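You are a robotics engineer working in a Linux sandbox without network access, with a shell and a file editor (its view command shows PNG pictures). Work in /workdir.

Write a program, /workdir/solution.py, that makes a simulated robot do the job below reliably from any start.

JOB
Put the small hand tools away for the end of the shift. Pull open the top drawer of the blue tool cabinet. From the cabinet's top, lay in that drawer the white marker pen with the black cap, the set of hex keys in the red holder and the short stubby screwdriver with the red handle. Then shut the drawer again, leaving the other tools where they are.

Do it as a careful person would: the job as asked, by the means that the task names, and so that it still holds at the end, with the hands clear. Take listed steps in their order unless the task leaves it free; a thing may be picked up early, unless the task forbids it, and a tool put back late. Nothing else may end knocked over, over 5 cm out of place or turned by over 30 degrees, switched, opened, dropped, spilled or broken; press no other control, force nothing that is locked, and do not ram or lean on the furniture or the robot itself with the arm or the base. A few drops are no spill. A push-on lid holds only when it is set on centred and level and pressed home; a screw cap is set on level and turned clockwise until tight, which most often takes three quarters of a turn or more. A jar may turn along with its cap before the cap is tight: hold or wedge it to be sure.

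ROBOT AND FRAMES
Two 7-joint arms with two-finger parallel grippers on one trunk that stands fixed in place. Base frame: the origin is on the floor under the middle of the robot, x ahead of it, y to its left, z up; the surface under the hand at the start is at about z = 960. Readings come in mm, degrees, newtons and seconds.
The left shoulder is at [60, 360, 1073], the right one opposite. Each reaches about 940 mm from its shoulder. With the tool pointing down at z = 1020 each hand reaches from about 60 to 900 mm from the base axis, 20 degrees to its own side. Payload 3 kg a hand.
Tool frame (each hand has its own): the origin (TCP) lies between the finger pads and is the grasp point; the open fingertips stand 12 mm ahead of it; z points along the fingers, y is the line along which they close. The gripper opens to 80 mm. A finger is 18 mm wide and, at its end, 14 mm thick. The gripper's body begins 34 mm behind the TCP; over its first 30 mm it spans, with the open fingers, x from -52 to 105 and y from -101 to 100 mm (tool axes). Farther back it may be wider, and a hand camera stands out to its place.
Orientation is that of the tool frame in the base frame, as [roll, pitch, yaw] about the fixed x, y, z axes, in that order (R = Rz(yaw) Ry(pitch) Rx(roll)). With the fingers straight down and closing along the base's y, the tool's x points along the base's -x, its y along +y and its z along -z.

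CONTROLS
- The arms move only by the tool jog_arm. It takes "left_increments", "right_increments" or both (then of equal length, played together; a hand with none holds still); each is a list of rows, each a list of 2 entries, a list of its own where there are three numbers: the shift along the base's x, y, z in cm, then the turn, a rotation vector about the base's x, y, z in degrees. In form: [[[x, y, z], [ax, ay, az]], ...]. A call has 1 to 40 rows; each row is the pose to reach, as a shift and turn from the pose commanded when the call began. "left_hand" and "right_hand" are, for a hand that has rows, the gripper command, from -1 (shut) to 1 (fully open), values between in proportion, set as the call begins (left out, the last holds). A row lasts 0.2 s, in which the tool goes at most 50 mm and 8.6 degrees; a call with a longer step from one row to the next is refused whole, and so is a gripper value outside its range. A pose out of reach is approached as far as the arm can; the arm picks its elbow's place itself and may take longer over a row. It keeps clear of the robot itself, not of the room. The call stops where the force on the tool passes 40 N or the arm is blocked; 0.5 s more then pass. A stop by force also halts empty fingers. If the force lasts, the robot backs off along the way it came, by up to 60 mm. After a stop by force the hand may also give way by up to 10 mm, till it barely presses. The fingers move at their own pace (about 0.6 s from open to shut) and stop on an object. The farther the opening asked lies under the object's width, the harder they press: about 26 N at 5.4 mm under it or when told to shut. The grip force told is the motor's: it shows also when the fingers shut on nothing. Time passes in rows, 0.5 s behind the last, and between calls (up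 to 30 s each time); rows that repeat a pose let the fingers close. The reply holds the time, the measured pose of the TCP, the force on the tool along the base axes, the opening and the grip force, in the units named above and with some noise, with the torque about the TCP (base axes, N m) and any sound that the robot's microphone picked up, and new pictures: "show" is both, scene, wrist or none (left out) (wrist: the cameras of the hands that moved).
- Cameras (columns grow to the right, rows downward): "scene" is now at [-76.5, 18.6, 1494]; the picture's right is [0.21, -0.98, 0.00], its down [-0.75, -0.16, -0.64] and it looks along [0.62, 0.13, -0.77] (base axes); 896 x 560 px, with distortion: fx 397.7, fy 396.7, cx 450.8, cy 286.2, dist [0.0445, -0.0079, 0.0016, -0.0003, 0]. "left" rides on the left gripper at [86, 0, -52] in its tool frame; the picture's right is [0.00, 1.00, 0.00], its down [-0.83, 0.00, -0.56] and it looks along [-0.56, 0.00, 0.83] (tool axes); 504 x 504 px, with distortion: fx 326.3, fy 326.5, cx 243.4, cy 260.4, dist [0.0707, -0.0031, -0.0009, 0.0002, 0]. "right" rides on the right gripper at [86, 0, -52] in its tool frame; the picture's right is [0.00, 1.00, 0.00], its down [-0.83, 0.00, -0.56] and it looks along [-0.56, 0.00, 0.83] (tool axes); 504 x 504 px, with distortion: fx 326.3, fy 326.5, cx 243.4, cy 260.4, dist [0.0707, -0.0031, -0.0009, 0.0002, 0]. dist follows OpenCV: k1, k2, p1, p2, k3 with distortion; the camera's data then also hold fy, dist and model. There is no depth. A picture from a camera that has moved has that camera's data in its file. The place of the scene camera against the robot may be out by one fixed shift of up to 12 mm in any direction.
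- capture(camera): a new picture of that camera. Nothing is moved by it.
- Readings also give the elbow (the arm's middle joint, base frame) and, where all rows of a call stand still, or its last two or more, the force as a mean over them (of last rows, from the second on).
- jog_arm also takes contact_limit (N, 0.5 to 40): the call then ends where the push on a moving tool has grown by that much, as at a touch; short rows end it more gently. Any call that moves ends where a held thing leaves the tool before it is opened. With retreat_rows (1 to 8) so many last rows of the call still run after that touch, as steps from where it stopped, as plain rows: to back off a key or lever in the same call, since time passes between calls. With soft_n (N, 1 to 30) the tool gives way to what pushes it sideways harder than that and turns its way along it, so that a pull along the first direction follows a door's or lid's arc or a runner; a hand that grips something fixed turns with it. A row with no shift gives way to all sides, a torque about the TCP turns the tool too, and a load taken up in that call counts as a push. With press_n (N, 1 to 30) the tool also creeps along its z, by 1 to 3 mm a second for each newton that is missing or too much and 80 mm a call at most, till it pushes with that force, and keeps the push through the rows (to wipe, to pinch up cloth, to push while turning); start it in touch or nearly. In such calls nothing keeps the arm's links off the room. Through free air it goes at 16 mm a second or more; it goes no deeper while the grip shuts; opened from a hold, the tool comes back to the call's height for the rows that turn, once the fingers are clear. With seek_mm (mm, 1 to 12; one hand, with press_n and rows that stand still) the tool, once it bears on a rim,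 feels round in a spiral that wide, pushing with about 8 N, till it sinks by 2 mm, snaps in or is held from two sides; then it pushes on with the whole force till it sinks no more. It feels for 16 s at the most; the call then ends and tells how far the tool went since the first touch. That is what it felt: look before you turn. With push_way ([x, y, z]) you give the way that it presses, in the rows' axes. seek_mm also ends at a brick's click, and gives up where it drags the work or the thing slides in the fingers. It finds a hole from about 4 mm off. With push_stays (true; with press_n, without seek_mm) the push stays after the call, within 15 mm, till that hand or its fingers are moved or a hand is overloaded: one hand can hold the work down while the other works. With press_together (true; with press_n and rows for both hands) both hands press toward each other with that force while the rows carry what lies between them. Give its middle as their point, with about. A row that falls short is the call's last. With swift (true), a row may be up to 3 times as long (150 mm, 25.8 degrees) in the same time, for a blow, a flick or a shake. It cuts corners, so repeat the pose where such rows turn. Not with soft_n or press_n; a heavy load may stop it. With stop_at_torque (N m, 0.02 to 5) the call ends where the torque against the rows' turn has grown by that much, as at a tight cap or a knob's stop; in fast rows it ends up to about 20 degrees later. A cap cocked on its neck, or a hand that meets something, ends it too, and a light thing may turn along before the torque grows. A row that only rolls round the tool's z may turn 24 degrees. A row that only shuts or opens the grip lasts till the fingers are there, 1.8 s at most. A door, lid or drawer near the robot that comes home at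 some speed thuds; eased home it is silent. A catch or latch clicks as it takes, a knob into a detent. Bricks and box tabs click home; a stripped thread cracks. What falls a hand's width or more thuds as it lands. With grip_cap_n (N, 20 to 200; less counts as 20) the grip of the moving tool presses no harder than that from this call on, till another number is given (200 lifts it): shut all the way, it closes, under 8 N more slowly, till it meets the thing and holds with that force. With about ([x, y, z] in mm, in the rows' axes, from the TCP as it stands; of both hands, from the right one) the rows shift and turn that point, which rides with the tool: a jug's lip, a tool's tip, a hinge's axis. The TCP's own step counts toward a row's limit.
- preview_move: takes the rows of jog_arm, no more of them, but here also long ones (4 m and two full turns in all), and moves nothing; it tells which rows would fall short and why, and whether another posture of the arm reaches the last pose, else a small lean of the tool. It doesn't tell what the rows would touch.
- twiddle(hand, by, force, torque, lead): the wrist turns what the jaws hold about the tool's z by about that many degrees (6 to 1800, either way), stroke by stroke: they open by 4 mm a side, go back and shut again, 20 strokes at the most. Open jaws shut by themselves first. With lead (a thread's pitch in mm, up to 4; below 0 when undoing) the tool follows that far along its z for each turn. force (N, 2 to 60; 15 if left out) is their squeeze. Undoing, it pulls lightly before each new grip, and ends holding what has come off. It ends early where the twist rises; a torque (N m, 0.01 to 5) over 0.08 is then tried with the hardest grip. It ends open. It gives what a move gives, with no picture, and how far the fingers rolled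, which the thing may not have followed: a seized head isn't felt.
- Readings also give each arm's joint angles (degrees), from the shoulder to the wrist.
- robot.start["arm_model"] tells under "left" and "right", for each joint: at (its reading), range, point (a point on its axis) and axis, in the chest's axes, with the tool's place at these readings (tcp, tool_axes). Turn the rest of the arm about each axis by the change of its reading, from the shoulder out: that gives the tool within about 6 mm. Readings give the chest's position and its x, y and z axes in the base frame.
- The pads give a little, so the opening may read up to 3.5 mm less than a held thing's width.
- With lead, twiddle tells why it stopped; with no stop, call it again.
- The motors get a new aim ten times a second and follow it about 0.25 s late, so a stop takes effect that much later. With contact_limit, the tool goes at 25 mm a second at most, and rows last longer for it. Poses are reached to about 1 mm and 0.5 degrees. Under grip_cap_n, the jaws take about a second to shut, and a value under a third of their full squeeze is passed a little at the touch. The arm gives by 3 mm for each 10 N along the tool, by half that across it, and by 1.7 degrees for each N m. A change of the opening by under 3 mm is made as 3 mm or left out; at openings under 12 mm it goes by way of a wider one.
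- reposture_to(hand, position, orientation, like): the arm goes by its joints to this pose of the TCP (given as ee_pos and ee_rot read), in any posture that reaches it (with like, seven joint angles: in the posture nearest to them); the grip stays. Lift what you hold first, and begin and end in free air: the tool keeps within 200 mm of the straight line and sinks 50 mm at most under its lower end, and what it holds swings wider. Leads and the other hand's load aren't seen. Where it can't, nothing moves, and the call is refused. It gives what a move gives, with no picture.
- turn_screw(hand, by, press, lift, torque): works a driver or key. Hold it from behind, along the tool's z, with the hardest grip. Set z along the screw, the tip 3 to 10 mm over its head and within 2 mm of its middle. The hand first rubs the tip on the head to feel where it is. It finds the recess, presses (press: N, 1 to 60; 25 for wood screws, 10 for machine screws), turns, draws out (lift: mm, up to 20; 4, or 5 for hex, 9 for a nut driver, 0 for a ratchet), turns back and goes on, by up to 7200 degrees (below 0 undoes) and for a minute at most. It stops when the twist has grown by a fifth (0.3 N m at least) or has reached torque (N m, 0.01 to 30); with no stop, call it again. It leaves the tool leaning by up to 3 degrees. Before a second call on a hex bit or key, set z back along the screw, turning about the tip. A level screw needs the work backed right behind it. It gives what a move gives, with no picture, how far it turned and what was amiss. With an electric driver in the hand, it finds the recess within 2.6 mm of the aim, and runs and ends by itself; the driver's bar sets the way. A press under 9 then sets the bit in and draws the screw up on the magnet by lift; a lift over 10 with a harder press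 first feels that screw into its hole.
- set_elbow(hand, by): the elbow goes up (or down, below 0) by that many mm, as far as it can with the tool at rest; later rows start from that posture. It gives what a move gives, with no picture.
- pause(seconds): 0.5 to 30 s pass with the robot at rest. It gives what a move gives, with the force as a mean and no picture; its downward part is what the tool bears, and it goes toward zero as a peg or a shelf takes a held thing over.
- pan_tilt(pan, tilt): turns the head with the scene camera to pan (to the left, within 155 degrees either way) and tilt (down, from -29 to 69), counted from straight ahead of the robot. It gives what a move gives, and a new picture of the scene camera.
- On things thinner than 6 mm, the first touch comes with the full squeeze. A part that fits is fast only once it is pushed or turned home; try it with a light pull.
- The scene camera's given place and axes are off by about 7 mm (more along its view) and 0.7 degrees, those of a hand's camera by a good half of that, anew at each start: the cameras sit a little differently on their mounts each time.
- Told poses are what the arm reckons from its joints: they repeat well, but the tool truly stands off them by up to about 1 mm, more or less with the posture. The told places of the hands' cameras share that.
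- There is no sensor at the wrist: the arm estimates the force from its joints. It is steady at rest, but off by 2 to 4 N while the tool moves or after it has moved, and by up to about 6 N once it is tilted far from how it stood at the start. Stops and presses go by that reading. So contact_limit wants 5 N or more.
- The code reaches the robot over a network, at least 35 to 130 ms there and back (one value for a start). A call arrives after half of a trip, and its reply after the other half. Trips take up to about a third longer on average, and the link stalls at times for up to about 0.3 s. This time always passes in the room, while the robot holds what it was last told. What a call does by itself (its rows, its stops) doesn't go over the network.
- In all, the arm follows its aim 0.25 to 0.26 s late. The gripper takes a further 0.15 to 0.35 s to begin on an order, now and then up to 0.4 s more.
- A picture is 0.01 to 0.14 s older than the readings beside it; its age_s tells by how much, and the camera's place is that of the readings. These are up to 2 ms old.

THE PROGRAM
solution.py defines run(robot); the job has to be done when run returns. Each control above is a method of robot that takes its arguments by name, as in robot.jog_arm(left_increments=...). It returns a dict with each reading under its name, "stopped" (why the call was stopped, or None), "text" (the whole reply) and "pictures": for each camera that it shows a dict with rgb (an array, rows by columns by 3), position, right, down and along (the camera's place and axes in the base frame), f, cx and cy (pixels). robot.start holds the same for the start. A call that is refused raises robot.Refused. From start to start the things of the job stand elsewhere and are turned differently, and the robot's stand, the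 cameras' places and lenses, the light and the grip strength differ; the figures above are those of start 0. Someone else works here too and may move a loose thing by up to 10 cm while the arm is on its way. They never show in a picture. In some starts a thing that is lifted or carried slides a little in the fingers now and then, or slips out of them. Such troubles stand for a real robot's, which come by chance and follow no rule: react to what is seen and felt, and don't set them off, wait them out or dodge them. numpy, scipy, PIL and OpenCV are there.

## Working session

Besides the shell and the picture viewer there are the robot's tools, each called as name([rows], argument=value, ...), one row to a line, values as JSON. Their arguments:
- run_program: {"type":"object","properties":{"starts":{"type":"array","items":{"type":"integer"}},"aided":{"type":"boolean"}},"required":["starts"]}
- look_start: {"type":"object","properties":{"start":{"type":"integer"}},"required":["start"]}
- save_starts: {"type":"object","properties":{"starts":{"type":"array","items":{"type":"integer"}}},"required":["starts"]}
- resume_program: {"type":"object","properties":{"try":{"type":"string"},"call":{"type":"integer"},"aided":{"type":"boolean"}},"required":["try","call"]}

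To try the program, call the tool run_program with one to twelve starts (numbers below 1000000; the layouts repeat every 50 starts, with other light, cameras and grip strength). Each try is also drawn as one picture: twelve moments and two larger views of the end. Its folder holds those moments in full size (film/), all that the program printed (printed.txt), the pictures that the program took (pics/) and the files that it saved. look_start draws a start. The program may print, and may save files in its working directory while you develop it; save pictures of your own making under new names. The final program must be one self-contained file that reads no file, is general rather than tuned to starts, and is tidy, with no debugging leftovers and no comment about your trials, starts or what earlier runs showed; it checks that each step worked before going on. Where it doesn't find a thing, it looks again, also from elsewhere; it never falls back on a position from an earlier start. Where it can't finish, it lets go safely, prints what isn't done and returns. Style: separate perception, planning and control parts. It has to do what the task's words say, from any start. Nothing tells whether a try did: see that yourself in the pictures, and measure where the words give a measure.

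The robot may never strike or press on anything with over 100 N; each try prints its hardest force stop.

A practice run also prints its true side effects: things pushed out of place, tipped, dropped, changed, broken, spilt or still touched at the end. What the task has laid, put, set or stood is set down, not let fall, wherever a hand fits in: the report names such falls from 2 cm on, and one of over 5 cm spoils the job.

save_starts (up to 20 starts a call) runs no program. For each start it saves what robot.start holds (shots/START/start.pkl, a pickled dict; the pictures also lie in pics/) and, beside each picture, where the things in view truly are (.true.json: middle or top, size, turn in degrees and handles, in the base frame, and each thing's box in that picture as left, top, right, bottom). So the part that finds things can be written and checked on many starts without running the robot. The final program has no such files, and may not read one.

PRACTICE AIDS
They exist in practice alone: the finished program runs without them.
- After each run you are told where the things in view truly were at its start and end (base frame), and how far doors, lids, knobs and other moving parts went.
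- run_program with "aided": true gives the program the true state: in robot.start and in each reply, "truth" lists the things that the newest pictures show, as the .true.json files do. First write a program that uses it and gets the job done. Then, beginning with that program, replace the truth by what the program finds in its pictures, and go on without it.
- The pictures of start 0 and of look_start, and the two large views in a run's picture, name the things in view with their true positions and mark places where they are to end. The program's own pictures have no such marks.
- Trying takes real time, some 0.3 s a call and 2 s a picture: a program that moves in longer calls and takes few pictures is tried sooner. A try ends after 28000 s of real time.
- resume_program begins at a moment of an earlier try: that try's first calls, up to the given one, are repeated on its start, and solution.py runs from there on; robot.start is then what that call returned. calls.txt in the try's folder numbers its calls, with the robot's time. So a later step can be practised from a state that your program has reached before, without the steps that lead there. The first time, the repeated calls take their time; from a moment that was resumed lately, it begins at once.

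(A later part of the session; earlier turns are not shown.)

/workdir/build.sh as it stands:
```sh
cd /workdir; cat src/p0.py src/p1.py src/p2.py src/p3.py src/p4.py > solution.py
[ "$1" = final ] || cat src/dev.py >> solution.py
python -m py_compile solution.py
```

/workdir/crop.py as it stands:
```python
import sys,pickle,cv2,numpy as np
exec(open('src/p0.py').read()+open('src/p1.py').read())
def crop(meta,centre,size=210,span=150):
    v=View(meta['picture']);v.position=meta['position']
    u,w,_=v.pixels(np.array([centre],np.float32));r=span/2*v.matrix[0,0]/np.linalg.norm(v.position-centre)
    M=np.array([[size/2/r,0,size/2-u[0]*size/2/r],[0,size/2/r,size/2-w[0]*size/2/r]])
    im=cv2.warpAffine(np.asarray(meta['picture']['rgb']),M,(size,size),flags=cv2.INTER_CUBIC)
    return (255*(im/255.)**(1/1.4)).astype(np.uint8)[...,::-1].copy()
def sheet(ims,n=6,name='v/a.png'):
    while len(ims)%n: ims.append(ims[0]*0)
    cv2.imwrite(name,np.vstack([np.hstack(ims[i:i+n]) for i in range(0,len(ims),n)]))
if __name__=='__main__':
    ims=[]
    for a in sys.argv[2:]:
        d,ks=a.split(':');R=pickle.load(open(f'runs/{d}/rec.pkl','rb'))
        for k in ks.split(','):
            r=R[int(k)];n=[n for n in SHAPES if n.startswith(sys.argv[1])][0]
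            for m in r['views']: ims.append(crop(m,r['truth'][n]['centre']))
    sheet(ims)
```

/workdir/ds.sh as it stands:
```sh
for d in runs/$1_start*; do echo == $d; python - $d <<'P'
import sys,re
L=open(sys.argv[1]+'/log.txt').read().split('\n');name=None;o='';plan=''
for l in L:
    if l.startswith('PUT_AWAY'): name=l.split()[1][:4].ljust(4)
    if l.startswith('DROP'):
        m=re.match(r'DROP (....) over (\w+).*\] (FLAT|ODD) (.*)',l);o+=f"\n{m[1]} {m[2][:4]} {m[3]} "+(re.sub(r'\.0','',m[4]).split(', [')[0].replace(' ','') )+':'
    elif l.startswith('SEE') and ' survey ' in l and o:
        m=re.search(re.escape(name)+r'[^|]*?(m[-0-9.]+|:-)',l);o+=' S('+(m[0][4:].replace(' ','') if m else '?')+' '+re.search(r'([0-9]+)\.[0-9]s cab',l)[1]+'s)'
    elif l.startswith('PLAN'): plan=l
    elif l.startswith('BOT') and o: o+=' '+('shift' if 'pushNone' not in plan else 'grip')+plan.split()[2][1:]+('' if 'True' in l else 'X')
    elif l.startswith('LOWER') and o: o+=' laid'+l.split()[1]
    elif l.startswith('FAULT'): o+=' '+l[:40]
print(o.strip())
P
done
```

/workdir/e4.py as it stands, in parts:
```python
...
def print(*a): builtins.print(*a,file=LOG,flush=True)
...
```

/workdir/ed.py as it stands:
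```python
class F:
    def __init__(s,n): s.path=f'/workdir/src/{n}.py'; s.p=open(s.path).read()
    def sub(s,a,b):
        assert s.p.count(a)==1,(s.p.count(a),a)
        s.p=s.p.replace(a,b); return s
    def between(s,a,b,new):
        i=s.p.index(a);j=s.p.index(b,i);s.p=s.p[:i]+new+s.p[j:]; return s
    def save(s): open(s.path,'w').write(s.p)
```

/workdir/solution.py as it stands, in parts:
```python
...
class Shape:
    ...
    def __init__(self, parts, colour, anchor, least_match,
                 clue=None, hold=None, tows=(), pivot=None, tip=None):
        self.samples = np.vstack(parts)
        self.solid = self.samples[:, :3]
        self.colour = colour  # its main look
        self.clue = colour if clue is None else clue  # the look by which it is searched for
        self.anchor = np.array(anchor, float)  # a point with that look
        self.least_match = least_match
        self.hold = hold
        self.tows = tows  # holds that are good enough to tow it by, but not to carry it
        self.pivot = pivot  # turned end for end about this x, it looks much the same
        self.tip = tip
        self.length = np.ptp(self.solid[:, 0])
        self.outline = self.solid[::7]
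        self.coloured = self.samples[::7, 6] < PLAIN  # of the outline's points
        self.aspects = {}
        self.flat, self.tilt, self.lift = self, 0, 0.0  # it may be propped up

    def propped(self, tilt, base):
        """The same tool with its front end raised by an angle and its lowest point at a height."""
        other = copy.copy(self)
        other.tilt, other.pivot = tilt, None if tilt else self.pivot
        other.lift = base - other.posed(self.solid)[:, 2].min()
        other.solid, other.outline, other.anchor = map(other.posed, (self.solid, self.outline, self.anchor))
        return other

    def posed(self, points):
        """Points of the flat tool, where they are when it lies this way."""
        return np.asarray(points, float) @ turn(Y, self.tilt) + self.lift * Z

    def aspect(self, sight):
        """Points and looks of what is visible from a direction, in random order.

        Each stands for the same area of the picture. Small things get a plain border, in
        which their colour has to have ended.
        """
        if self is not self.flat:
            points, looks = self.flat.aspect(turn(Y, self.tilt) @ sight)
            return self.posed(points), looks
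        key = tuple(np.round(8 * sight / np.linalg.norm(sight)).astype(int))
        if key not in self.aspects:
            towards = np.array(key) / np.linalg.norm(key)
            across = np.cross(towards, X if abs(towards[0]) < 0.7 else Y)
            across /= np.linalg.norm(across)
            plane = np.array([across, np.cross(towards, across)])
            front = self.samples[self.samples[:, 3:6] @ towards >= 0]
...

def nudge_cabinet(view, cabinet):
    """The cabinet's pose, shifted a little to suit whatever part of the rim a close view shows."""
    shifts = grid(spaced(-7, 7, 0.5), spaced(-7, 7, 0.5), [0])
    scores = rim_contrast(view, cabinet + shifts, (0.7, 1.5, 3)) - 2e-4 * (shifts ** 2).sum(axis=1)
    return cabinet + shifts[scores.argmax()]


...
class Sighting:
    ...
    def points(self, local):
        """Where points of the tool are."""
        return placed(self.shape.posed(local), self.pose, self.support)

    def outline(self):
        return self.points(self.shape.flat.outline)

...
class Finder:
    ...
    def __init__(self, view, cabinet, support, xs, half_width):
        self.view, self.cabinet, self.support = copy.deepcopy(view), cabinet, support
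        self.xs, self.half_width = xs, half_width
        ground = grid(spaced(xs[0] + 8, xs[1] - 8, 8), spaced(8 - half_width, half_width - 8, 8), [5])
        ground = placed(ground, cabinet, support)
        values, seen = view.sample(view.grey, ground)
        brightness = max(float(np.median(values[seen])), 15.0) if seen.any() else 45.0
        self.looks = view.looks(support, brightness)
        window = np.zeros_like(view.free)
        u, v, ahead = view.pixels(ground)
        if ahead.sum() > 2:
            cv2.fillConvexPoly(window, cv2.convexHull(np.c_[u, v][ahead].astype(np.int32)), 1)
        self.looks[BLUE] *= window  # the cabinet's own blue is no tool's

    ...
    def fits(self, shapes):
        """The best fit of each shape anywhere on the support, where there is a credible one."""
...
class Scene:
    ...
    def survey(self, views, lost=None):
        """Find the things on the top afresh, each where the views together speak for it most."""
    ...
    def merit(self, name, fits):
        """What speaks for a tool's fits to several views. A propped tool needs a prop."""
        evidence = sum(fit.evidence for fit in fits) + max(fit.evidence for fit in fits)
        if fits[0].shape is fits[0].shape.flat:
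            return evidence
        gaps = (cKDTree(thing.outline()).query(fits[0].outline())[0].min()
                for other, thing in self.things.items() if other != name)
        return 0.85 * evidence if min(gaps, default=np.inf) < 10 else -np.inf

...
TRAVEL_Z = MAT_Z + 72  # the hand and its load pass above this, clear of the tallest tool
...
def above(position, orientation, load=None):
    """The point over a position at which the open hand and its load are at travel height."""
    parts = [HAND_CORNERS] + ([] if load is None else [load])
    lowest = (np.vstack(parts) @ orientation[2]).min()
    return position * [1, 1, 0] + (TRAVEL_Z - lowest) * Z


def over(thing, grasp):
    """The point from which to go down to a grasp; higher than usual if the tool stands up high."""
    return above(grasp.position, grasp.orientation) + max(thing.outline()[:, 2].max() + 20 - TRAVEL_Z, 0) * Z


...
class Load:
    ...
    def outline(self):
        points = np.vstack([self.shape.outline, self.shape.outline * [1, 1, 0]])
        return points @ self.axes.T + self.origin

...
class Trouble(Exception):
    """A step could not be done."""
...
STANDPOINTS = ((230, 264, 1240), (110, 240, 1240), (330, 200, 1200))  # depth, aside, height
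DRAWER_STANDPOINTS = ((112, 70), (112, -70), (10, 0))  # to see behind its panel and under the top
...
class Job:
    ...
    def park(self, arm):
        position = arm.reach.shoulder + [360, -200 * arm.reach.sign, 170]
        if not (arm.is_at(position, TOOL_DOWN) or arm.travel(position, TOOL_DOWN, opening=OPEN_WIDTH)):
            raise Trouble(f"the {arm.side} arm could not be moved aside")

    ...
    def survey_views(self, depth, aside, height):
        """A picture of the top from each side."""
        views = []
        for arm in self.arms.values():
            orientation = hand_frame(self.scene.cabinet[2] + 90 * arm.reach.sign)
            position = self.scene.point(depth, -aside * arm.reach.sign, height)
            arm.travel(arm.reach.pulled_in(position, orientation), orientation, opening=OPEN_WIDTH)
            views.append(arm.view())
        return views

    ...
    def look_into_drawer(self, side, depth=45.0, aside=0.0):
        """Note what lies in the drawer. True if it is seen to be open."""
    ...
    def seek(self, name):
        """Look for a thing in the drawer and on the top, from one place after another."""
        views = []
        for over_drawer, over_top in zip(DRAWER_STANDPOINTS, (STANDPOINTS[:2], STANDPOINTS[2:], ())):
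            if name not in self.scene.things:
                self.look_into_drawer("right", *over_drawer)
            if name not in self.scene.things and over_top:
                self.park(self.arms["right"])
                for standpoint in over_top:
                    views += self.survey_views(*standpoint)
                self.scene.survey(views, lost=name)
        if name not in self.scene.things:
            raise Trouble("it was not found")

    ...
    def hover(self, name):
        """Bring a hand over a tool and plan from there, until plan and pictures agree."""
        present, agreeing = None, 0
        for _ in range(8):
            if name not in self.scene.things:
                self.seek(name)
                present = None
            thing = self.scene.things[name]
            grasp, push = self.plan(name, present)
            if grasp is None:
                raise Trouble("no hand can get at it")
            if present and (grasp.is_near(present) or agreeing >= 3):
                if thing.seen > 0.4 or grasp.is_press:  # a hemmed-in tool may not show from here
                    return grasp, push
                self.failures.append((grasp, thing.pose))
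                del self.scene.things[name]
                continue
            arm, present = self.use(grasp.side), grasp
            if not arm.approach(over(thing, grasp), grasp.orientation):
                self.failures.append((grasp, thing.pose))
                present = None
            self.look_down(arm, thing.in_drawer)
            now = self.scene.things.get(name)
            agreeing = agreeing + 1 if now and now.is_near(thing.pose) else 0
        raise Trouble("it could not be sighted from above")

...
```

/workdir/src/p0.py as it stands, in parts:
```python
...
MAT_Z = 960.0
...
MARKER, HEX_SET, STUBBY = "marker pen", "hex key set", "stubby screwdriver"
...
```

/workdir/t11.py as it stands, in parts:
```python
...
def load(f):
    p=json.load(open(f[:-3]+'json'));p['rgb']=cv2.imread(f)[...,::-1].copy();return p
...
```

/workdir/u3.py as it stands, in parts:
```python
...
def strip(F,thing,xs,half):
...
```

```bash
cd /workdir; sh ds.sh 046
```

```text
== runs/046_start11
mark spir FLAT ([473,-19,969],64,179: S(e[-2,-8,0]m0.82 52s) grip2.3
mark wire FLAT ([499,218,970],40,72: S(e[-4,-1,1]m0.91 26s) grip3.1 laid-1.4 grip1.3
hex  wire FLAT ([472,253,978],141,90: S(W2/0/0e[-4,-2,-1]m0.70 65s) grip0.9
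hex  spir FLAT ([529,29,974],124,180: S(W1/0/0e[0,-6,180]m0.94 71s) grip2.5 laid0.9 grip2.3
stub spir ODD None: S([669,19,57]m0.68 13s) shift2.5 grip3.7
stub spir ODD None: S([700,50,28]m0.81 17s) grip2.3 laid0.1
== runs/046_start18
mark spir FLAT ([641,-136,969],-4,18: S(e[2,1,-1]m0.71 56s) grip2.4
mark wire FLAT ([545,94,968],-35,162: S(e[0,-2,-1]m1.00 25s) grip1.6 laid0.2 grip1.4
hex  spir FLAT ([588,-14,978],89,90: S(W2/0/0e[1,-2,-1]m0.95 59s) grip2.2
hex  spir FLAT ([727,69,977],118,168: S(W1/0/0e[3,0,-179]m0.80 56s) grip3.9 grip2.1
stub wire FLAT ([555,96,976],122,22: S(e[2,-4,-3]m0.81 11s) grip2.3
stub wire FLAT ([477,98,976],85,0: S(e[1,-6,5]m0.83 16s) shift7.5 shift1.3 laid71.1
== runs/046_start2
mark spir FLAT ([758,-21,969],-66,162: S(e[-1,1,0]m0.82 55s) grip6.4
mark spir FLAT ([584,6,970],-7,36: S(e[0,6,0]m0.90 25s) grip1.3 laid0.1 grip3.0
hex  spir ODD ([614,137,1004],-173,38: S(W0/-30/0e[4,1,-9]m0.81 61s) S(W0/-30/0e[5,1,-10]m0.82 64s) grip1.4
hex  wire FLAT ([533,89,974],-111,180: S(W1/0/0e[0,6,-1]m0.95 54s) grip8.4 laid-1.8 grip6.9
stub wire ODD ([466,75,1012],-143,2: S(W0/0/40e[-1,11,-9]m0.84 10s) S(W0/0/40e[-1,17,-16]m0.82 8s) grip1.2
stub spir FLAT ([640,-28,974],-71,100: S(e[3,5,5]m0.79 10s) shift9.8 grip2.3 laid0.2
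== runs/046_start29
mark spir FLAT ([669,-33,969],114,179: S(e[1,-3,0]m0.97 53s) shift2.9 grip2.1
mark spir FLAT ([693,7,970],82,72: S(e[-1,-4,1]m0.86 21s) S(e[-1,-5,0]m0.87 28s) shift7.8 laid-0.3 grip2.7
hex  spir FLAT ([672,24,978],85,90: S(W2/0/0e[2,-2,-179]m0.87 62s) S(W2/0/0e[0,2,0]m0.66 43s) grip2.9
hex  wire ODD ([543,27,997],25,82: S(W2/18/0e[-6,1,180]m0.87 48s) grip1.5 laid-1.7 grip8.2
stub spir ODD ([729,-6,1028],-118,0: S(W0/0/52e[-5,7,-11]m0.92 8s) S(W0/0/52e[-5,7,-10]m0.92 8s) grip2.5
stub spir FLAT ([621,22,969],-128,166: S(e[-1,0,4]m0.78 10s) grip1.8 laid-0.1
```

```bash
cd /workdir && tail -52 runs/046_start18/log.txt | sed -E 's/ q\[[^]]*\]//' | cut -c1-170; grep -n -B5 -A3 "40 N\|passed" runs/046_start29/log.txt | sed -E 's/ q\[[^]]*\]//' | cut -c1-190 | head -24
```

```text
  #287 t812.0 l n17 [493.6, 119.4, 978.3] [-180, -14, 94] F[0, -1, 2] w19.6 cl8  
  #288 t813.8 l n4 [493.7, 119.4, 978.4] [-180, -14, 94] F[0, -1, 2] w5.3   
  #289 t815.1 l n4 [493.7, 119.4, 978.4] [-180, -14, 94] F[0, -1, 2] w5.3   
  #290 t817.1 l n7 [503.9, 119.8, 978.4] [-180, -14, 94] F[0, 0, 1] w5.3 cl10  
  #291 t818.7 l n4 [503.8, 119.8, 978.4] [-180, -14, 94] F[0, 0, 1] w15.4   
  #292 t820.3 l n5 [503.4, 119.7, 1046.2] [-180, -14, 94] F[2, 1, 0] w15.4   
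  #293 t822.5 l n4 [503.4, 119.7, 1046.2] [-180, -14, 94] F[2, 1, 0] w80.1   
  #294 capture left
SEE47 update top spir e[2, -1, 180] m0.89 | wire e[3, -17, -1] m0.70 s0.8 | stub e[-2, -2, 4] m0.89 | flat e[0, -2, -2] m0.79 0.0s cab [390.2, 52.8, -0.1]
SEEK stubby screwdriver
PLAN right c3.6 p7 r0 k0 gap4 at[506.8, 67.7, 978.3] pushNone
  #295 t826.9 l n17 [419.7, 559.7, 1242.8] [180, 0, 180] F[1, 1, 0] w80.1   
  #296 t829.7 r n0 [507.8, 66.6, 1159.8] [-180, -7, -88] F[0, 0, 0] w80.1   
STRAIGHTEN goal [48, 14, -4, 87, -4, 84, -47]
  #297 t832.3 r n6 [505.8, 69.0, 1045.8] [180, -7, -88] F[0, 0, 0] w80.1   
  #298 capture right
SEE48 update top spir e[2, -1, 180] m0.89 | wire e[3, -17, -1] m0.70 s0.8 | stub e[-3, 0, 8] m0.79 | flat e[0, -2, -2] m0.79 0.1s cab [390.2, 52.3, -0.1]
PLAN right c3.1 p7 r6 k0 gap7 at[507.8, 69.7, 978.3] pushNone
  #299 t834.2 r n5 [508.3, 69.9, 1051.2] [174, -7, -84] F[-1, 1, 0] w80.1   
  #300 t836.2 r n4 [508.3, 70.0, 1051.3] [174, -7, -84] F[-1, 1, 0] w49.0   
  #301 t840.4 r n18 [508.0, 69.7, 978.1] [174, -7, -84] F[-1, 0, 1] w49.0 cl8  
  #302 t842.2 r n4 [507.9, 69.7, 978.2] [174, -7, -84] F[-1, 0, 1] w35.3   
  #303 t843.7 r n4 [507.9, 69.7, 978.2] [174, -7, -84] F[-1, 0, 1] w35.3   
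  #304 t845.7 r n7 [507.7, 69.2, 986.7] [174, -7, -84] F[0, 0, -1] w35.3   
  #305 t847.5 r n6 [507.8, 69.2, 1052.0] [174, -7, -84] F[0, 0, -2] w35.6   
LAY_DOWN
  #306 t850.1 r n7 [552.7, 12.6, 1051.8] [175, -8, -104] F[-1, 1, 0] w35.6   
  #307 t852.7 r n10 [511.4, -148.7, 1052.4] [175, -8, -122] F[-1, 0, -1] w35.6   
  #308 t855.1 r n9 [392.4, -107.0, 1052.9] [175, -9, -129] F[0, 0, 0] w35.0   
  #309 t858.3 r n13 [285.7, 86.8, 1059.1] [-180, -14, 180] F[1, -1, -2] w35.0   
  #310 t861.0 r n14 [286.4, 86.4, 941.2] [-180, -14, 180] F[0, 0, 0] w0.0  STOP stopped in row 12 (right hand): the held thing left the tool; the commanded pose is now th
LOWER 71.1
  #311 t862.8 r n6 [286.3, 86.4, 1046.9] [-180, -14, 180] F[0, -1, -1] w0.0   
  #312 t864.8 r n7 [237.0, 52.9, 1170.0] [180, 0, 180] F[-1, 0, 0] w79.5   
  #313 capture right
SEE49 update drawer 197 hex  W1/0/0 e[-3, 0, -1] m0.96 | stub e[2, 3, 7] m0.81 | mark e[-1, 1, 0] m0.88 s0.7 0.1s cab [390.2, 52.3, -0.1]
SEEK stubby screwdriver
SHUT_DRAWER
  #314 t867.3 r n8 [123.7, 19.6, 1046.9] [-180, 20, -180] F[-2, 1, 0] w0.0   
  #315 t869.1 r n6 [123.8, 19.8, 964.7] [-180, 20, -180] F[-2, 0, 0] w0.0   
  #316 t871.9 r n11 [123.8, 20.1, 925.1] [-180, 20, -180] F[-2, 2, 0] w0.0 cl10  
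  #317 t876.9 r n22 [227.4, 20.1, 925.3] [-180, 20, -180] F[-4, 0, 1] w0.0 cl20  
  #318 t881.9 r n22 [326.2, 19.5, 925.3] [-180, 20, -180] F[-3, 0, 1] w0.0 cl20  
  #319 t886.3 r n22 [343.1, 18.9, 924.7] [-180, 20, -180] F[-3, 0, 1] w0.0 cl12 STOP stopped in row 19 (right hand): the force on the tool changed by as much as was asked
  #320 t888.6 r n20 [343.1, 19.4, 925.0] [-180, 20, -180] F[-5, 0, 1] w0.0 cl22 STOP stopped in row 9 (right hand): the force on the tool changed by as much as was asked;
  #321 t890.4 r n6 [303.2, 20.0, 925.0] [-180, 20, 180] F[0, 0, 0] w0.0   
  #322 t892.5 r n7 [303.6, 20.1, 1047.5] [-180, 20, 180] F[-2, 2, -1] w0.0   
PUT_BACK
PUT_BACK
  #323 t896.9 r n19 [419.8, -560.3, 1243.1] [180, 0, -180] F[-1, 0, 0] w80.1   
  #324 t899.1 r n0 [420.3, -560.4, 1242.9] [-180, 0, -180] F[-1, 0, 0] w80.1   
STRAIGHTEN [-30, -26, 0, 120, 0, 86, -29]
513-  #365 t1018.1 r n6 [125.4, 20.6, 965.1] [-180, 20, -180] F[-2, -2, 2] w0.0   
514-  #366 t1020.9 r n11 [125.6, 20.8, 925.5] [-180, 20, -180] F[-1, 0, 2] w0.0 cl10  
515-  #367 t1025.9 r n22 [229.9, 20.6, 925.3] [-180, 20, -180] F[-5, -1, 1] w0.0 cl20  
516-  #368 t1030.9 r n22 [339.9, 20.6, 925.2] [180, 20, -180] F[-4, -1, 1] w0.0 cl20  
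517-  #369 t1033.3 r n9 [374.3, 20.7, 925.0] [180, 20, -180] F[-5, 1, 0] w0.0 cl20  
518:  #370 t1037.6 r n22 [393.4, 20.4, 925.1] [-180, 20, -180] F[-2, -1, 0] w0.0 cl12 STOP stopped in row 19 (right hand): the force on the tool passed its limit at 40 N (the readings are fr
519-  #371 t1040.0 r n19 [393.5, 20.6, 925.4] [-180, 20, -180] F[-7, -2, 1] w0.0 cl22 STOP stopped in row 9 (right hand): the force on the tool changed by as much as was asked; the commanded
520:  #372 t1041.8 r n6 [354.4, 20.5, 925.4] [-180, 20, -180] F[-1, -1, 0] w0.0   stops so far: 1, the hardest at 40 N
521:  #373 t1043.8 r n7 [354.3, 20.7, 1047.0] [-180, 20, -180] F[-1, 1, 1] w0.0   stops so far: 1, the hardest at 40 N
522-PUT_BACK
523-PUT_BACK
524:  #374 t1046.0 r n8 [354.2, 20.7, 1160.0] [-180, 20, -180] F[-2, -1, 0] w0.0   stops so far: 1, the hardest at 40 N
525:  #375 t1049.1 r n0 [354.7, 20.6, 1160.2] [-180, 19, 180] F[-1, -1, 0] w0.0   stops so far: 1, the hardest at 40 N
526-STRAIGHTEN [60, -20, -2, 130, -20, 61, 66]
527:  #376 t1053.3 r n18 [419.1, -560.2, 1243.1] [180, 0, 180] F[-1, 0, 1] w80.0   stops so far: 1, the hardest at 40 N
528:  #377 t1056.2 r n0 [419.7, -559.9, 1243.3] [-180, 0, -180] F[-2, 0, 2] w80.0   stops so far: 1, the hardest at 40 N
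529-STRAIGHTEN [-30, -26, 1, 120, 0, 86, -30]
```

View /workdir/runs/046_start18/film.png

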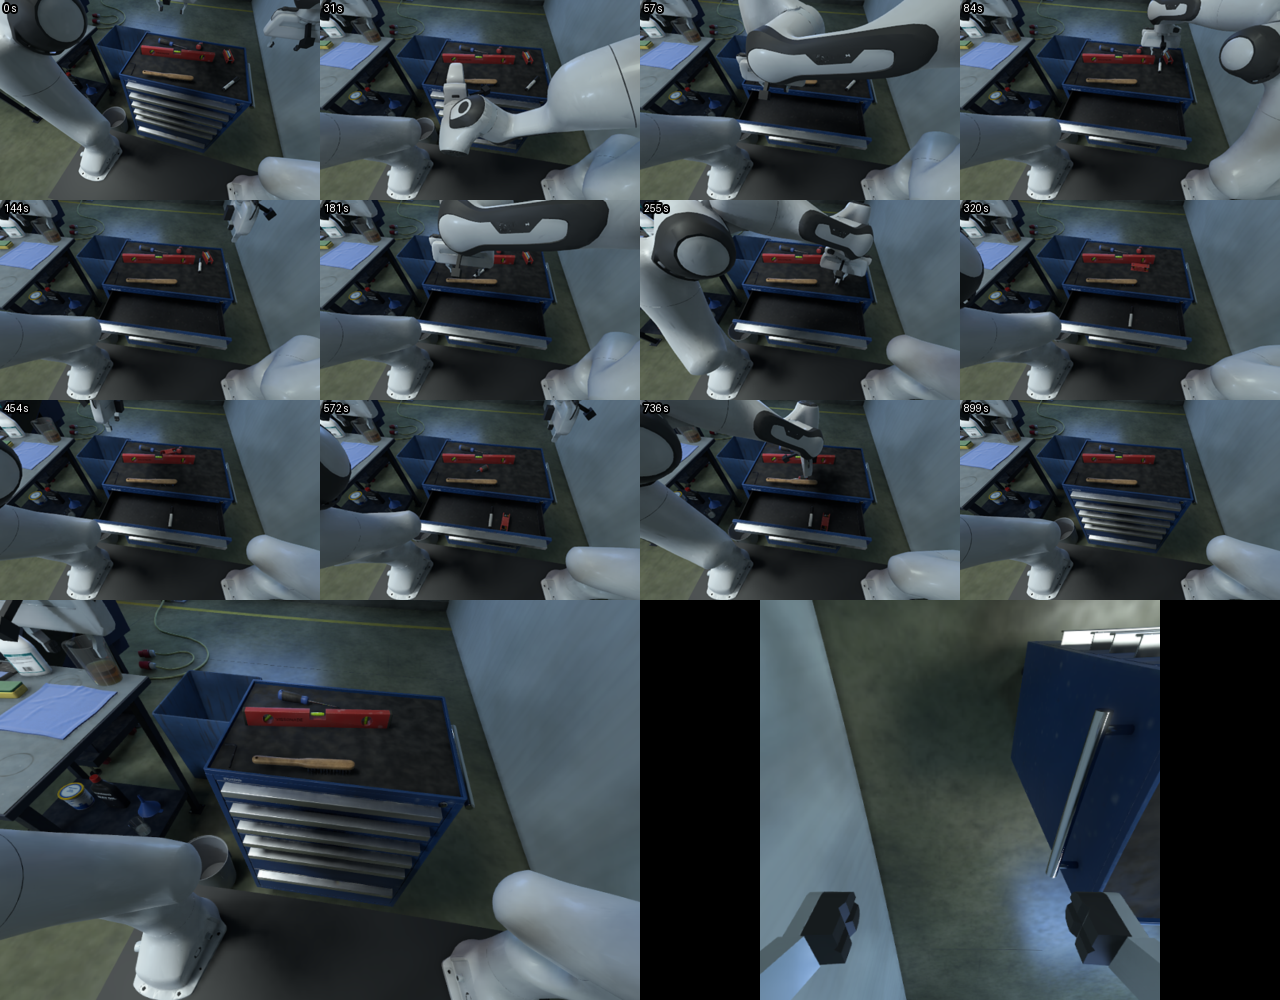

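```bash
cd /workdir && for s in 2 29; do grep -h "^DROP\|^SEE.*top\|^PLAN\|^BOT" runs/046_start$s/log.txt | grep -A7 "^DROP.*ODD" | python -c "
import sys,re
for l in sys.stdin:
    l=l.strip()
    if l.startswith('DROP'): n=l[5:9]
    if l.startswith('SEE'): l=' '.join(l.split()[:2])+' '+' '.join(p for p in re.split(r'\| |top ',l) if p.startswith(n.strip()))
    print(l[:110])"; done; cat runs/046_start18/printed.txt | head -5; ls runs/046_start18
```

```text
DROP hex  over spirit level [655, 152, 1052] ODD ([614.0, 137.0, 1004.0], -173.0, 38, [960.0, 1047.0])
SEE19 survey hex  W0/-30/0 e[4, 1, -9] m0.81 s0.7 
PLAN left c1.1 p-14 r0 k0 gap14 at[610.4, 138.2, 1003.1] pushNone
SEE20 update hex  W0/-30/0 e[4, 1, -9] m0.81 s0.4 
PLAN left c1.1 p-14 r0 k0 gap14 at[610.4, 138.2, 1003.1] pushNone
SEE22 survey hex  W0/-30/0 e[5, 1, -10] m0.82 s0.7 
PLAN left c1.4 p42 r0 k0 gap14 at[611.1, 138.1, 1002.9] pushNone
SEE23 update hex  W0/-30/0 e[5, 1, -1] m0.78 s0.9 
--
DROP stub over wire brush [489, 92, 1058] ODD ([466.0, 75.0, 1012.0], -143.0, 2, [994.0, 1030.0])
SEE35 survey stub W0/0/40 e[-1, 11, -9] m0.84 s0.6 
PLAN left c1.1 p14 r0 k0 gap14 at[489.4, 98.7, 1020.2] pushNone
SEE36 update 
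PLAN left c1.1 p14 r0 k0 gap14 at[489.4, 98.7, 1020.2] pushNone
SEE38 survey stub W0/0/40 e[-1, 17, -16] m0.82 s0.7 u0.0 
PLAN left c1.2 p14 r0 k0 gap14 at[490.1, 101.8, 1020.2] pushNone
SEE39 update stub W0/0/40 e[-1, 17, -16] m0.82 s0.5 u0.0 
DROP hex  over wire brush [499, 58, 1056] ODD ([543.0, 27.0, 997.0], 25.0, 82, [960.0, 1033.0])
SEE35 survey hex  W2/18/0 e[-6, 1, 180] m0.87 s0.9 
PLAN left c1.5 p35 r0 k0 gap14 at[545.3, 31.4, 995.6] pushNone
SEE36 update hex  W2/18/0 e[-8, -4, 178] m0.81 s0.9 
PLAN left c1.5 p35 r0 k0 gap14 at[543.3, 26.8, 995.6] pushNone
BOT37 hex  True m0.73 s0.72 d[-4, -3, 1] e[-8, -4]
PLAN right c8.4 p42 r0 k-36 gap19 at[852.7, 8.4, 981.9] pushNone
PLAN right c8.4 p42 r0 k-36 gap19 at[852.7, 8.4, 981.9] pushNone
--
DROP stub over spirit level [744, 19, 1053] ODD ([729.0, -6.0, 1028.0], -118.0, 0, [1012.0, 1045.0])
SEE43 survey stub W0/0/52 e[-5, 7, -11] m0.92 s0.7 
PLAN left c1.8 p14 r0 k0 gap14 at[741.1, 22.0, 1032.2] pushNone
SEE44 update 
PLAN left c1.8 p14 r0 k0 gap14 at[741.1, 22.0, 1032.2] pushNone
SEE46 survey stub W0/0/52 e[-5, 7, -10] m0.92 s0.7 
PLAN right c2.5 p-14 r0 k0 gap14 at[741.2, 22.4, 1032.2] pushNone
SEE47 update stub W0/0/52 e[-5, 7, -10] m0.92 s0.5 
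The three tools are in the shut drawer.
calls.txt
film
film.png
log.txt
pics
printed.txt
rec.pkl
solution.py
```

```bash
cd /workdir && python - <<'E'
from ed import F
f=F('p0')
f.sub('''        self.flat, self.tilt, self.lift = self, 0, 0.0  # it may be propped up

''','''        self.flat, self.tilt, self.lift = self, 0, 0.0

    @property
    def is_propped(self):
        return self is not self.flat

''')
f.sub("        if self is not self.flat:\n            points","        if self.is_propped:\n            points")
f.sub("        other.solid, other.outline, other.anchor = map(other.posed, (self.solid, self.outline, self.anchor))\n",
      "        other.solid, other.anchor = other.posed(self.solid), other.posed(self.anchor)\n")
f.sub("        self.outline = self.solid[::7]\n","        self.outline = self.solid[::7]  # as it lies flat\n")
f.save()
f=F('p1')
f.sub("copy.deepcopy(view), cabinet","view, cabinet")
f.sub("        if fits[0].shape is fits[0].shape.flat:\n","        if not fits[0].shape.is_propped:\n")
f.sub("self.points(self.shape.flat.outline)","self.points(self.shape.outline)")
f.save()
f=F('p2')
f.sub('''    return above(grasp.position, grasp.orientation) + max(thing.outline()[:, 2].max() + 20 - TRAVEL_Z, 0) * Z
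''','''    excess = thing.outline()[:, 2].max() + 20 - TRAVEL_Z
    return above(grasp.position, grasp.orientation) + max(excess, 0) * Z
''')
f.save()
f=F('p4')
f.between('''        views = []
        for over_drawer, over_top in zip(DRAWER_STANDPOINTS, (S''','''        if name not in self.scene.things:
            raise Trouble("it was not found")''','''        for over_drawer, over_top in zip(DRAWER_STANDPOINTS, itertools.combinations(STANDPOINTS, 2)):
            if name not in self.scene.things:
                self.look_into_drawer("right", *over_drawer)
            if name not in self.scene.things:
                self.park(self.arms["right"])
                views = [view for standpoint in over_top for view in self.survey_views(*standpoint)]
                self.scene.survey(views, lost=name)
''')
f.sub('''                if thing.seen > 0.4 or grasp.is_press:  # a hemmed-in tool may not show from here
''','''                # A tool that is hemmed in or propped up may hardly show from here.
                if thing.seen > 0.4 or grasp.is_press or thing.shape.is_propped:
''')
f.save()
E
grep -n "\.outline\b[^(]" src/p*.py; sh build.sh && cat src/drop.py >> solution.py && python -m py_compile solution.py && awk 'length>105' src/p*.py
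```

```text
src/p0.py:157:        self.outline = self.solid[::7]  # as it lies flat
src/p1.py:267:        return self.points(self.shape.outline)
src/p2.py:337:        points = np.vstack([self.shape.outline, self.shape.outline * [1, 1, 0]])
```

run_program(starts=[1,8,15,16,19], aided=true)

```text
start 1: the program ran to its end; ended at 788 s after 308 calls; force stops 0; side effects: none; picture: runs/047_start1/film.png
truly, at the start (base frame, mm): top tool cabinet drawer middle [571.0, 50.0, 872.0], slid to 0.0 (shut 0.0, open 375.0); marker pen middle [588.0, 18.0, 969.0], turned -94.0 degrees; hex key set middle [659.0, -202.0, 974.0], turned 66.0 degrees; stubby screwdriver middle [787.0, -4.0, 976.0], turned 1.0 degrees; spirit level middle [688.0, 115.0, 986.0], turned -83.0 degrees; flat screwdriver middle [797.0, 159.0, 975.0], turned -95.0 degrees; hex key middle [509.0, 348.0, 962.0], turned 7.0 degrees; wire brush middle [488.0, 126.0, 980.0], turned -83.0 degrees; second tool cabinet drawer middle [571.0, 50.0, 779.0], slid to 0.0 (shut 0.0, open 375.0)
truly, at the end (base frame, mm): top tool cabinet drawer middle [571.0, 50.0, 872.0], slid to -0.0 (shut 0.0, open 375.0); marker pen middle [567.0, 18.0, 862.0], turned 180.0 degrees; hex key set middle [560.0, -86.0, 870.0], turned -179.0 degrees; stubby screwdriver middle [595.0, 118.0, 866.0], turned -8.0 degrees; hex key middle [507.0, 348.0, 962.0], turned 6.0 degrees
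truly, parts that move: top tool cabinet drawer slides from 0 (shut) to 375 (open) mm: 0 at the start, 0 to 247.3 on the way, -0 at the end; second tool cabinet drawer slides from 0 (shut) to 375 (open) mm: 0 at the start, 0 to 0 on the way, 0 at the end; third tool cabinet drawer slides from 0 (shut) to 375 (open) mm: 0 at the start, 0 to 0 on the way, 0 at the end; fourth tool cabinet drawer slides from 0 (shut) to 375 (open) mm: 0 at the start, 0 to 0 on the way, 0 at the end
The three tools are in the shut drawer.

start 8: the program ran to its end; ended at 845 s after 334 calls; force stops 0; side effects: none; picture: runs/047_start8/film.png
truly, at the start (base frame, mm): top tool cabinet drawer middle [521.0, 50.0, 872.0], slid to 0.0 (shut 0.0, open 375.0); marker pen middle [484.0, -132.0, 969.0], turned 45.0 degrees; hex key set middle [605.0, -155.0, 974.0], turned 111.0 degrees; stubby screwdriver middle [738.0, 9.0, 976.0], turned -81.0 degrees; wire brush middle [438.0, 126.0, 980.0], turned -83.0 degrees; spirit level middle [605.0, 149.0, 986.0], turned -83.0 degrees; hex key middle [459.0, 348.0, 962.0], turned 7.0 degrees; flat screwdriver middle [714.0, 193.0, 975.0], turned -95.0 degrees
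truly, at the end (base frame, mm): top tool cabinet drawer middle [521.0, 50.0, 872.0], slid to -0.0 (shut 0.0, open 375.0); marker pen middle [500.0, 91.0, 861.0], turned 0.0 degrees; hex key set middle [504.0, -1.0, 870.0], turned -180.0 degrees; stubby screwdriver middle [498.0, -107.0, 861.0], turned -2.0 degrees; hex key middle [459.0, 348.0, 962.0], turned 7.0 degrees
truly, parts that move: top tool cabinet drawer slides from 0 (shut) to 375 (open) mm: 0 at the start, 0 to 199.6 on the way, -0 at the end; second tool cabinet drawer slides from 0 (shut) to 375 (open) mm: 0 at the start, 0 to 0 on the way, 0 at the end; third tool cabinet drawer slides from 0 (shut) to 375 (open) mm: 0 at the start, 0 to 0 on the way, 0 at the end; fourth tool cabinet drawer slides from 0 (shut) to 375 (open) mm: 0 at the start, 0 to 0 on the way, 0 at the end
The three tools are in the shut drawer.

start 15: the program ran to its end; ended at 982 s after 335 calls; force stops 0; side effects: none; picture: runs/047_start15/film.png
truly, at the start (base frame, mm): top tool cabinet drawer middle [571.0, 50.0, 872.0], slid to 0.0 (shut 0.0, open 375.0); marker pen middle [550.0, -22.0, 969.0], turned -95.0 degrees; hex key set middle [745.0, -92.0, 974.0], turned -1.0 degrees; stubby screwdriver middle [770.0, 14.0, 976.0], turned 2.0 degrees; wire brush middle [488.0, 126.0, 980.0], turned -83.0 degrees; spirit level middle [629.0, 149.0, 986.0], turned -83.0 degrees; hex key middle [509.0, 348.0, 962.0], turned 7.0 degrees; flat screwdriver middle [738.0, 193.0, 975.0], turned -95.0 degrees; second tool cabinet drawer middle [571.0, 50.0, 779.0], slid to 0.0 (shut 0.0, open 375.0)
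truly, at the end (base frame, mm): top tool cabinet drawer middle [571.0, 50.0, 872.0], slid to -0.0 (shut 0.0, open 375.0); marker pen middle [565.0, 131.0, 860.0], turned 1.0 degrees; hex key set middle [573.0, 49.0, 866.0], turned 180.0 degrees; stubby screwdriver middle [549.0, -82.0, 865.0], turned -139.0 degrees; hex key middle [509.0, 348.0, 962.0], turned 7.0 degrees
truly, parts that move: top tool cabinet drawer slides from 0 (shut) to 375 (open) mm: 0 at the start, 0 to 249.8 on the way, -0 at the end; second tool cabinet drawer slides from 0 (shut) to 375 (open) mm: 0 at the start, 0 to 0 on the way, 0 at the end; third tool cabinet drawer slides from 0 (shut) to 375 (open) mm: 0 at the start, 0 to 0 on the way, 0 at the end; fourth tool cabinet drawer slides from 0 (shut) to 375 (open) mm: 0 at the start, 0 to 0 on the way, 0 at the end
The three tools are in the shut drawer.

start 16: the program ran to its end; ended at 1169 s after 405 calls; force stops 0; side effects: stubby screwdriver was dropped, not set down; stubby screwdriver was let fall 5 cm into its place; picture: runs/047_start16/film.png
truly, at the start (base frame, mm): top tool cabinet drawer middle [621.0, 0.0, 872.0], slid to 0.0 (shut 0.0, open 375.0); marker pen middle [599.0, -205.0, 969.0], turned -81.0 degrees; hex key set middle [787.0, -232.0, 974.0], turned 94.0 degrees; stubby screwdriver middle [895.0, 73.0, 976.0], turned -4.0 degrees; wire brush middle [538.0, 76.0, 980.0], turned -83.0 degrees; hex key middle [559.0, 298.0, 962.0], turned 7.0 degrees; spirit level middle [673.0, 99.0, 986.0], turned -83.0 degrees; flat screwdriver middle [782.0, 143.0, 975.0], turned -95.0 degrees
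truly, at the end (base frame, mm): top tool cabinet drawer middle [621.0, 0.0, 872.0], slid to -0.0 (shut 0.0, open 375.0); marker pen middle [620.0, 19.0, 862.0], turned 0.0 degrees; hex key set middle [667.0, -62.0, 866.0], turned -180.0 degrees; stubby screwdriver middle [551.0, 164.0, 1007.0], turned -144.0 degrees; hex key middle [559.0, 298.0, 962.0], turned 7.0 degrees
truly, parts that move: top tool cabinet drawer slides from 0 (shut) to 375 (open) mm: 0 at the start, 0 to 249.1 on the way, -0 at the end; second tool cabinet drawer slides from 0 (shut) to 375 (open) mm: 0 at the start, 0 to 0 on the way, 0 at the end; third tool cabinet drawer slides from 0 (shut) to 375 (open) mm: 0 at the start, 0 to 0 on the way, 0 at the end; fourth tool cabinet drawer slides from 0 (shut) to 375 (open) mm: 0 at the start, 0 to 0 on the way, 0 at the end
Not done: the stubby screwdriver is not in the drawer (no hand can get at it)

start 19: the program ran to its end; ended at 1066 s after 345 calls; force stops 0; side effects: marker was dropped, not set down; picture: runs/047_start19/film.png
truly, at the start (base frame, mm): top tool cabinet drawer middle [621.0, 0.0, 872.0], slid to 0.0 (shut 0.0, open 375.0); marker pen middle [625.0, -185.0, 969.0], turned 83.0 degrees; hex key set middle [732.0, -263.0, 974.0], turned -83.0 degrees; stubby screwdriver middle [696.0, -19.0, 976.0], turned 95.0 degrees; hex key middle [559.0, 298.0, 962.0], turned 7.0 degrees; wire brush middle [538.0, 76.0, 980.0], turned -82.0 degrees; spirit level middle [773.0, 99.0, 986.0], turned -83.0 degrees; flat screwdriver middle [882.0, 143.0, 975.0], turned -95.0 degrees
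truly, at the end (base frame, mm): top tool cabinet drawer middle [621.0, 0.0, 872.0], slid to -0.0 (shut 0.0, open 375.0); marker pen middle [683.0, -42.0, 860.0], turned -96.0 degrees; hex key set middle [842.0, 174.0, 974.0], turned -74.0 degrees; stubby screwdriver middle [592.0, 68.0, 868.0], turned -174.0 degrees; hex key middle [559.0, 298.0, 962.0], turned 7.0 degrees
truly, parts that move: top tool cabinet drawer slides from 0 (shut) to 375 (open) mm: 0 at the start, 0 to 249.1 on the way, -0 at the end; second tool cabinet drawer slides from 0 (shut) to 375 (open) mm: 0 at the start, 0 to 0 on the way, 0 at the end; third tool cabinet drawer slides from 0 (shut) to 375 (open) mm: 0 at the start, 0 to 0 on the way, 0 at the end; fourth tool cabinet drawer slides from 0 (shut) to 375 (open) mm: 0 at the start, 0 to 0 on the way, 0 at the end
Not done: the hex key set is not in the drawer (no hand can get at it)
```

```bash
cd /workdir; sh ds.sh 047
```

```text
== runs/047_start1
mark spir ODD ([738,62,1006],-153,62: S(W0/-18/0e[26,14,-169]m0.96 49s) grip2.2
mark spir ODD ([508,336,976],-100,73: S(e[-2,-5,0]m0.84 17s) grip1.0 laid-2.1 grip1.3
hex  spir FLAT ([595,19,974],80,180: S(W1/0/0e[0,-6,-180]m0.89 37s) grip2.6
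hex  wire FLAT ([557,122,978],74,90: S(W2/0/0e[-1,-1,-1]m0.76 44s) grip1.3 laid0.1 grip2.5
stub spir FLAT ([761,187,972],54,135: S(e[-5,-1,7]m0.68 7s) grip3.2
stub spir FLAT ([740,233,974],-15,100: S(e[-1,0,5]m0.68 15s) grip2.0 laid0.3
== runs/047_start15
hex  spir ODD ([697,55,1000],-7,33: S(W0/-30/0e[-6,1,2]m0.92 82s) grip2.2
hex  spir ODD ([694,23,1002],-5,34: S(W0/-30/0e[-6,4,-4]m0.78 48s) grip2.2 laid0.9 grip1.8
stub spir FLAT ([710,303,974],67,100: S(e[-2,3,7]m0.65 9s) shift1.8 grip3.4
stub spir FLAT ([578,160,977],101,42: S(e[3,0,-5]m0.77 10s) shift1.1 laid0.0 grip5.1
mark wire FLAT ([539,204,970],-99,126: S(e[0,3,-1]m0.90 16s) grip9.0
mark spir FLAT ([719,112,971],-66,82: S(e[0,6,-2]m0.97 14s) grip7.0 laid-0.7
== runs/047_start16
mark spir FLAT ([748,26,970],-94,126: S(e[0,6,1]m0.88 49s) shift1.7 shift1.6X shift1.9
mark spir FLAT ([616,-13,970],-90,126: S(e[-3,-2,0]m0.90 20s) laid1.7 grip1.6
hex  wire FLAT ([649,-73,978],86,90: S(W2/0/0e[-2,0,2]m0.83 40s) shift5.9 grip3.6
hex  spir FLAT ([790,-65,974],-81,180: S(W1/0/0e[0,-1,0]m0.94 33s) grip8.3 laid-1.0 grip2.8
stub spir ODD ([758,184,986],30,67: S(W0/18/0e[1,10,9]m0.74 9s) shift5.5 shift6.0 grip3.7
stub wire ODD ([551,164,1007],-144,97: S(W0/-30/0e[-20,2,-21]m0.81 10s) S(W0/-30/0e[-9,-13,22]m0.79 9s) S(W0/-30/0e[-14,-9,7]m0.80 9s) FAULT it could not be sighted from above FAULT no hand can get at it FAULT no hand can get at it
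== runs/047_start19
mark wire FLAT ([432,-42,860],-96,54: grip1.5
hex  wire ODD ([540,118,1003],-119,13: S(W0/30/0e[-5,-6,-3]m0.78 66s) grip4.2
hex  spir ODD ([769,105,1026],-84,0: S(:- 40s) S(W0/-30/0e[-2,-25,-180]m0.81 33s) shift6.5 FAULT no hand can get at it shift1.9X shift2.1X shift2.3X shift2.4 S(e[0,-1,2]m0.81 11s)
stub wire FLAT ([518,248,978],-171,22: S(e[0,1,3]m0.82 11s)
stub wire ODD ([555,-39,1012],-121,19: S(W0/0/40e[0,12,-1]m0.76 8s) laid5.1 FAULT no hand can get at it FAULT no hand can get at it
== runs/047_start8
mark spir ODD ([677,-22,1000],4,30: S(W0/-30/0e[-5,1,6]m0.84 29s) grip2.1
mark spir ODD ([539,133,996],5,121: S(W0/18/0e[7,-8,-6]m0.96 21s) grip1.2 laid-0.9 grip1.3
hex  spir FLAT ([682,-9,978],90,90: S(W2/0/0e[3,0,178]m0.91 43s) grip5.7 shift1.3 grip3.6
hex  wire FLAT ([460,241,978],122,90: S(W2/0/0e[-2,-1,-179]m0.69 43s) laid-0.3 grip2.9
stub spir ODD ([628,44,1028],-61,0: S(W0/0/52e[0,2,5]m0.86 17s) grip1.3
stub wire FLAT ([550,-68,969],-64,166: S(e[1,-3,-4]m0.84 8s) grip2.2 laid2.5
```

```bash
cd /workdir && grep -h "^DROP\|^SEE.*top\|^PLAN\|^BOT\|^FAULT\|STOP" runs/047_start16/log.txt | grep -A26 "^DROP stub over wire" | python -c "
import sys,re
for l in sys.stdin:
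    l=l.strip()
    if l.startswith('DROP'): n=l[5:9]
    if l.startswith('SEE'): l=' '.join(l.split()[:2])+' '+' '.join(p for p in re.split(r'\| |top ',l) if p.startswith((n.strip(),'wire')))
    print(l[:110])"; python - <<'E'
exec(open('crop.py').read().split("if __name__")[0])
R=pickle.load(open('runs/047_start16/rec.pkl','rb'));ims=[]
for r in R:
    t=r['truth'].get(STUBBY)
    if t and abs(t['centre'][0]-551)<3 and r['support']==MAT_Z: ims+=[crop(m,t['centre'],span=190) for m in r['views']]
sheet(ims[:12])
E
```

```text
DROP stub over wire brush [571, 159, 1058] ODD ([551.0, 164.0, 1007.0], -144.0, 97, [957.0, 1056.0])
SEE54 survey wire e[1, 6, 0] m0.88  stub W0/-30/0 e[-20, 2, -21] m0.81 s0.7 u0.0 
PLAN left c2.6 p-14 r12 k0 gap19 at[548.6, 170.3, 1009.3] pushNone
SEE55 update wire e[1, 6, 0] m0.88  stub e[67, 22, 159] m0.77 s0.9 
PLAN left c1.9 p0 r0 k0 gap14 at[591.6, 178.8, 977.5] pushNone
SEE56 update wire e[1, 6, 0] m0.88  stub e[60, 25, 168] m0.34 
PLAN left c1.8 p0 r0 k0 gap14 at[586.0, 178.0, 977.5] pushNone
SEE57 update wire e[1, 6, 0] m0.88  stub e[60, 19, 157] m0.37 
PLAN left c1.3 p14 r0 k0 gap14 at[585.1, 176.8, 978.9] pushNone
SEE58 update wire e[1, 6, 0] m0.88  stub e[-16, -3, 170] m0.82 s0.3 u0.6 
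PLAN left c3.4 p0 r-4 k0 gap-4 at[567.1, 176.6, 977.0] push[0, 100, 0]
SEE59 update wire e[1, 6, 0] m0.88  stub e[-16, -3, 170] m0.82 s0.3 u0.6 
PLAN left c3.1 p0 r-4 k0 gap-4 at[567.1, 176.6, 977.0] push[0, 100, 0]
SEE61 survey wire e[2, 9, 0] m0.88  stub W0/-30/0 e[-9, -13, 22] m0.79 s0.7 u0.0 
PLAN left c3.7 p-7 r12 k0 gap14 at[551.7, 165.3, 1011.8] pushNone
SEE62 update wire e[2, 9, 0] m0.88  stub e[28, 61, -146] m0.52 
PLAN left c2.7 p-0 r-8 k0 gap-4 at[586.8, 247.7, 977.0] push[-8, 18, 0]
SEE63 update wire e[2, 9, 0] m0.88 
PLAN left c2.4 p-0 r-8 k0 gap-4 at[586.8, 247.7, 977.0] push[-8, 18, 0]
SEE65 survey wire e[2, 7, 0] m0.88  stub W0/-30/0 e[-14, -9, 7] m0.80 s0.6 u0.0 
PLAN right c3.5 p-21 r24 k0 gap19 at[547.6, 164.7, 1006.1] pushNone
SEE66 update wire e[2, 7, 0] m0.88  stub e[56, 47, 179] m0.74 
PLAN left c2.8 p14 r0 k0 gap14 at[585.2, 195.7, 978.9] pushNone
SEE67 update wire e[2, 7, 0] m0.88  stub e[-16, -17, -144] m0.96 s0.3 u0.4 
FAULT it could not be sighted from above
PLAN NONE
FAULT no hand can get at it
```

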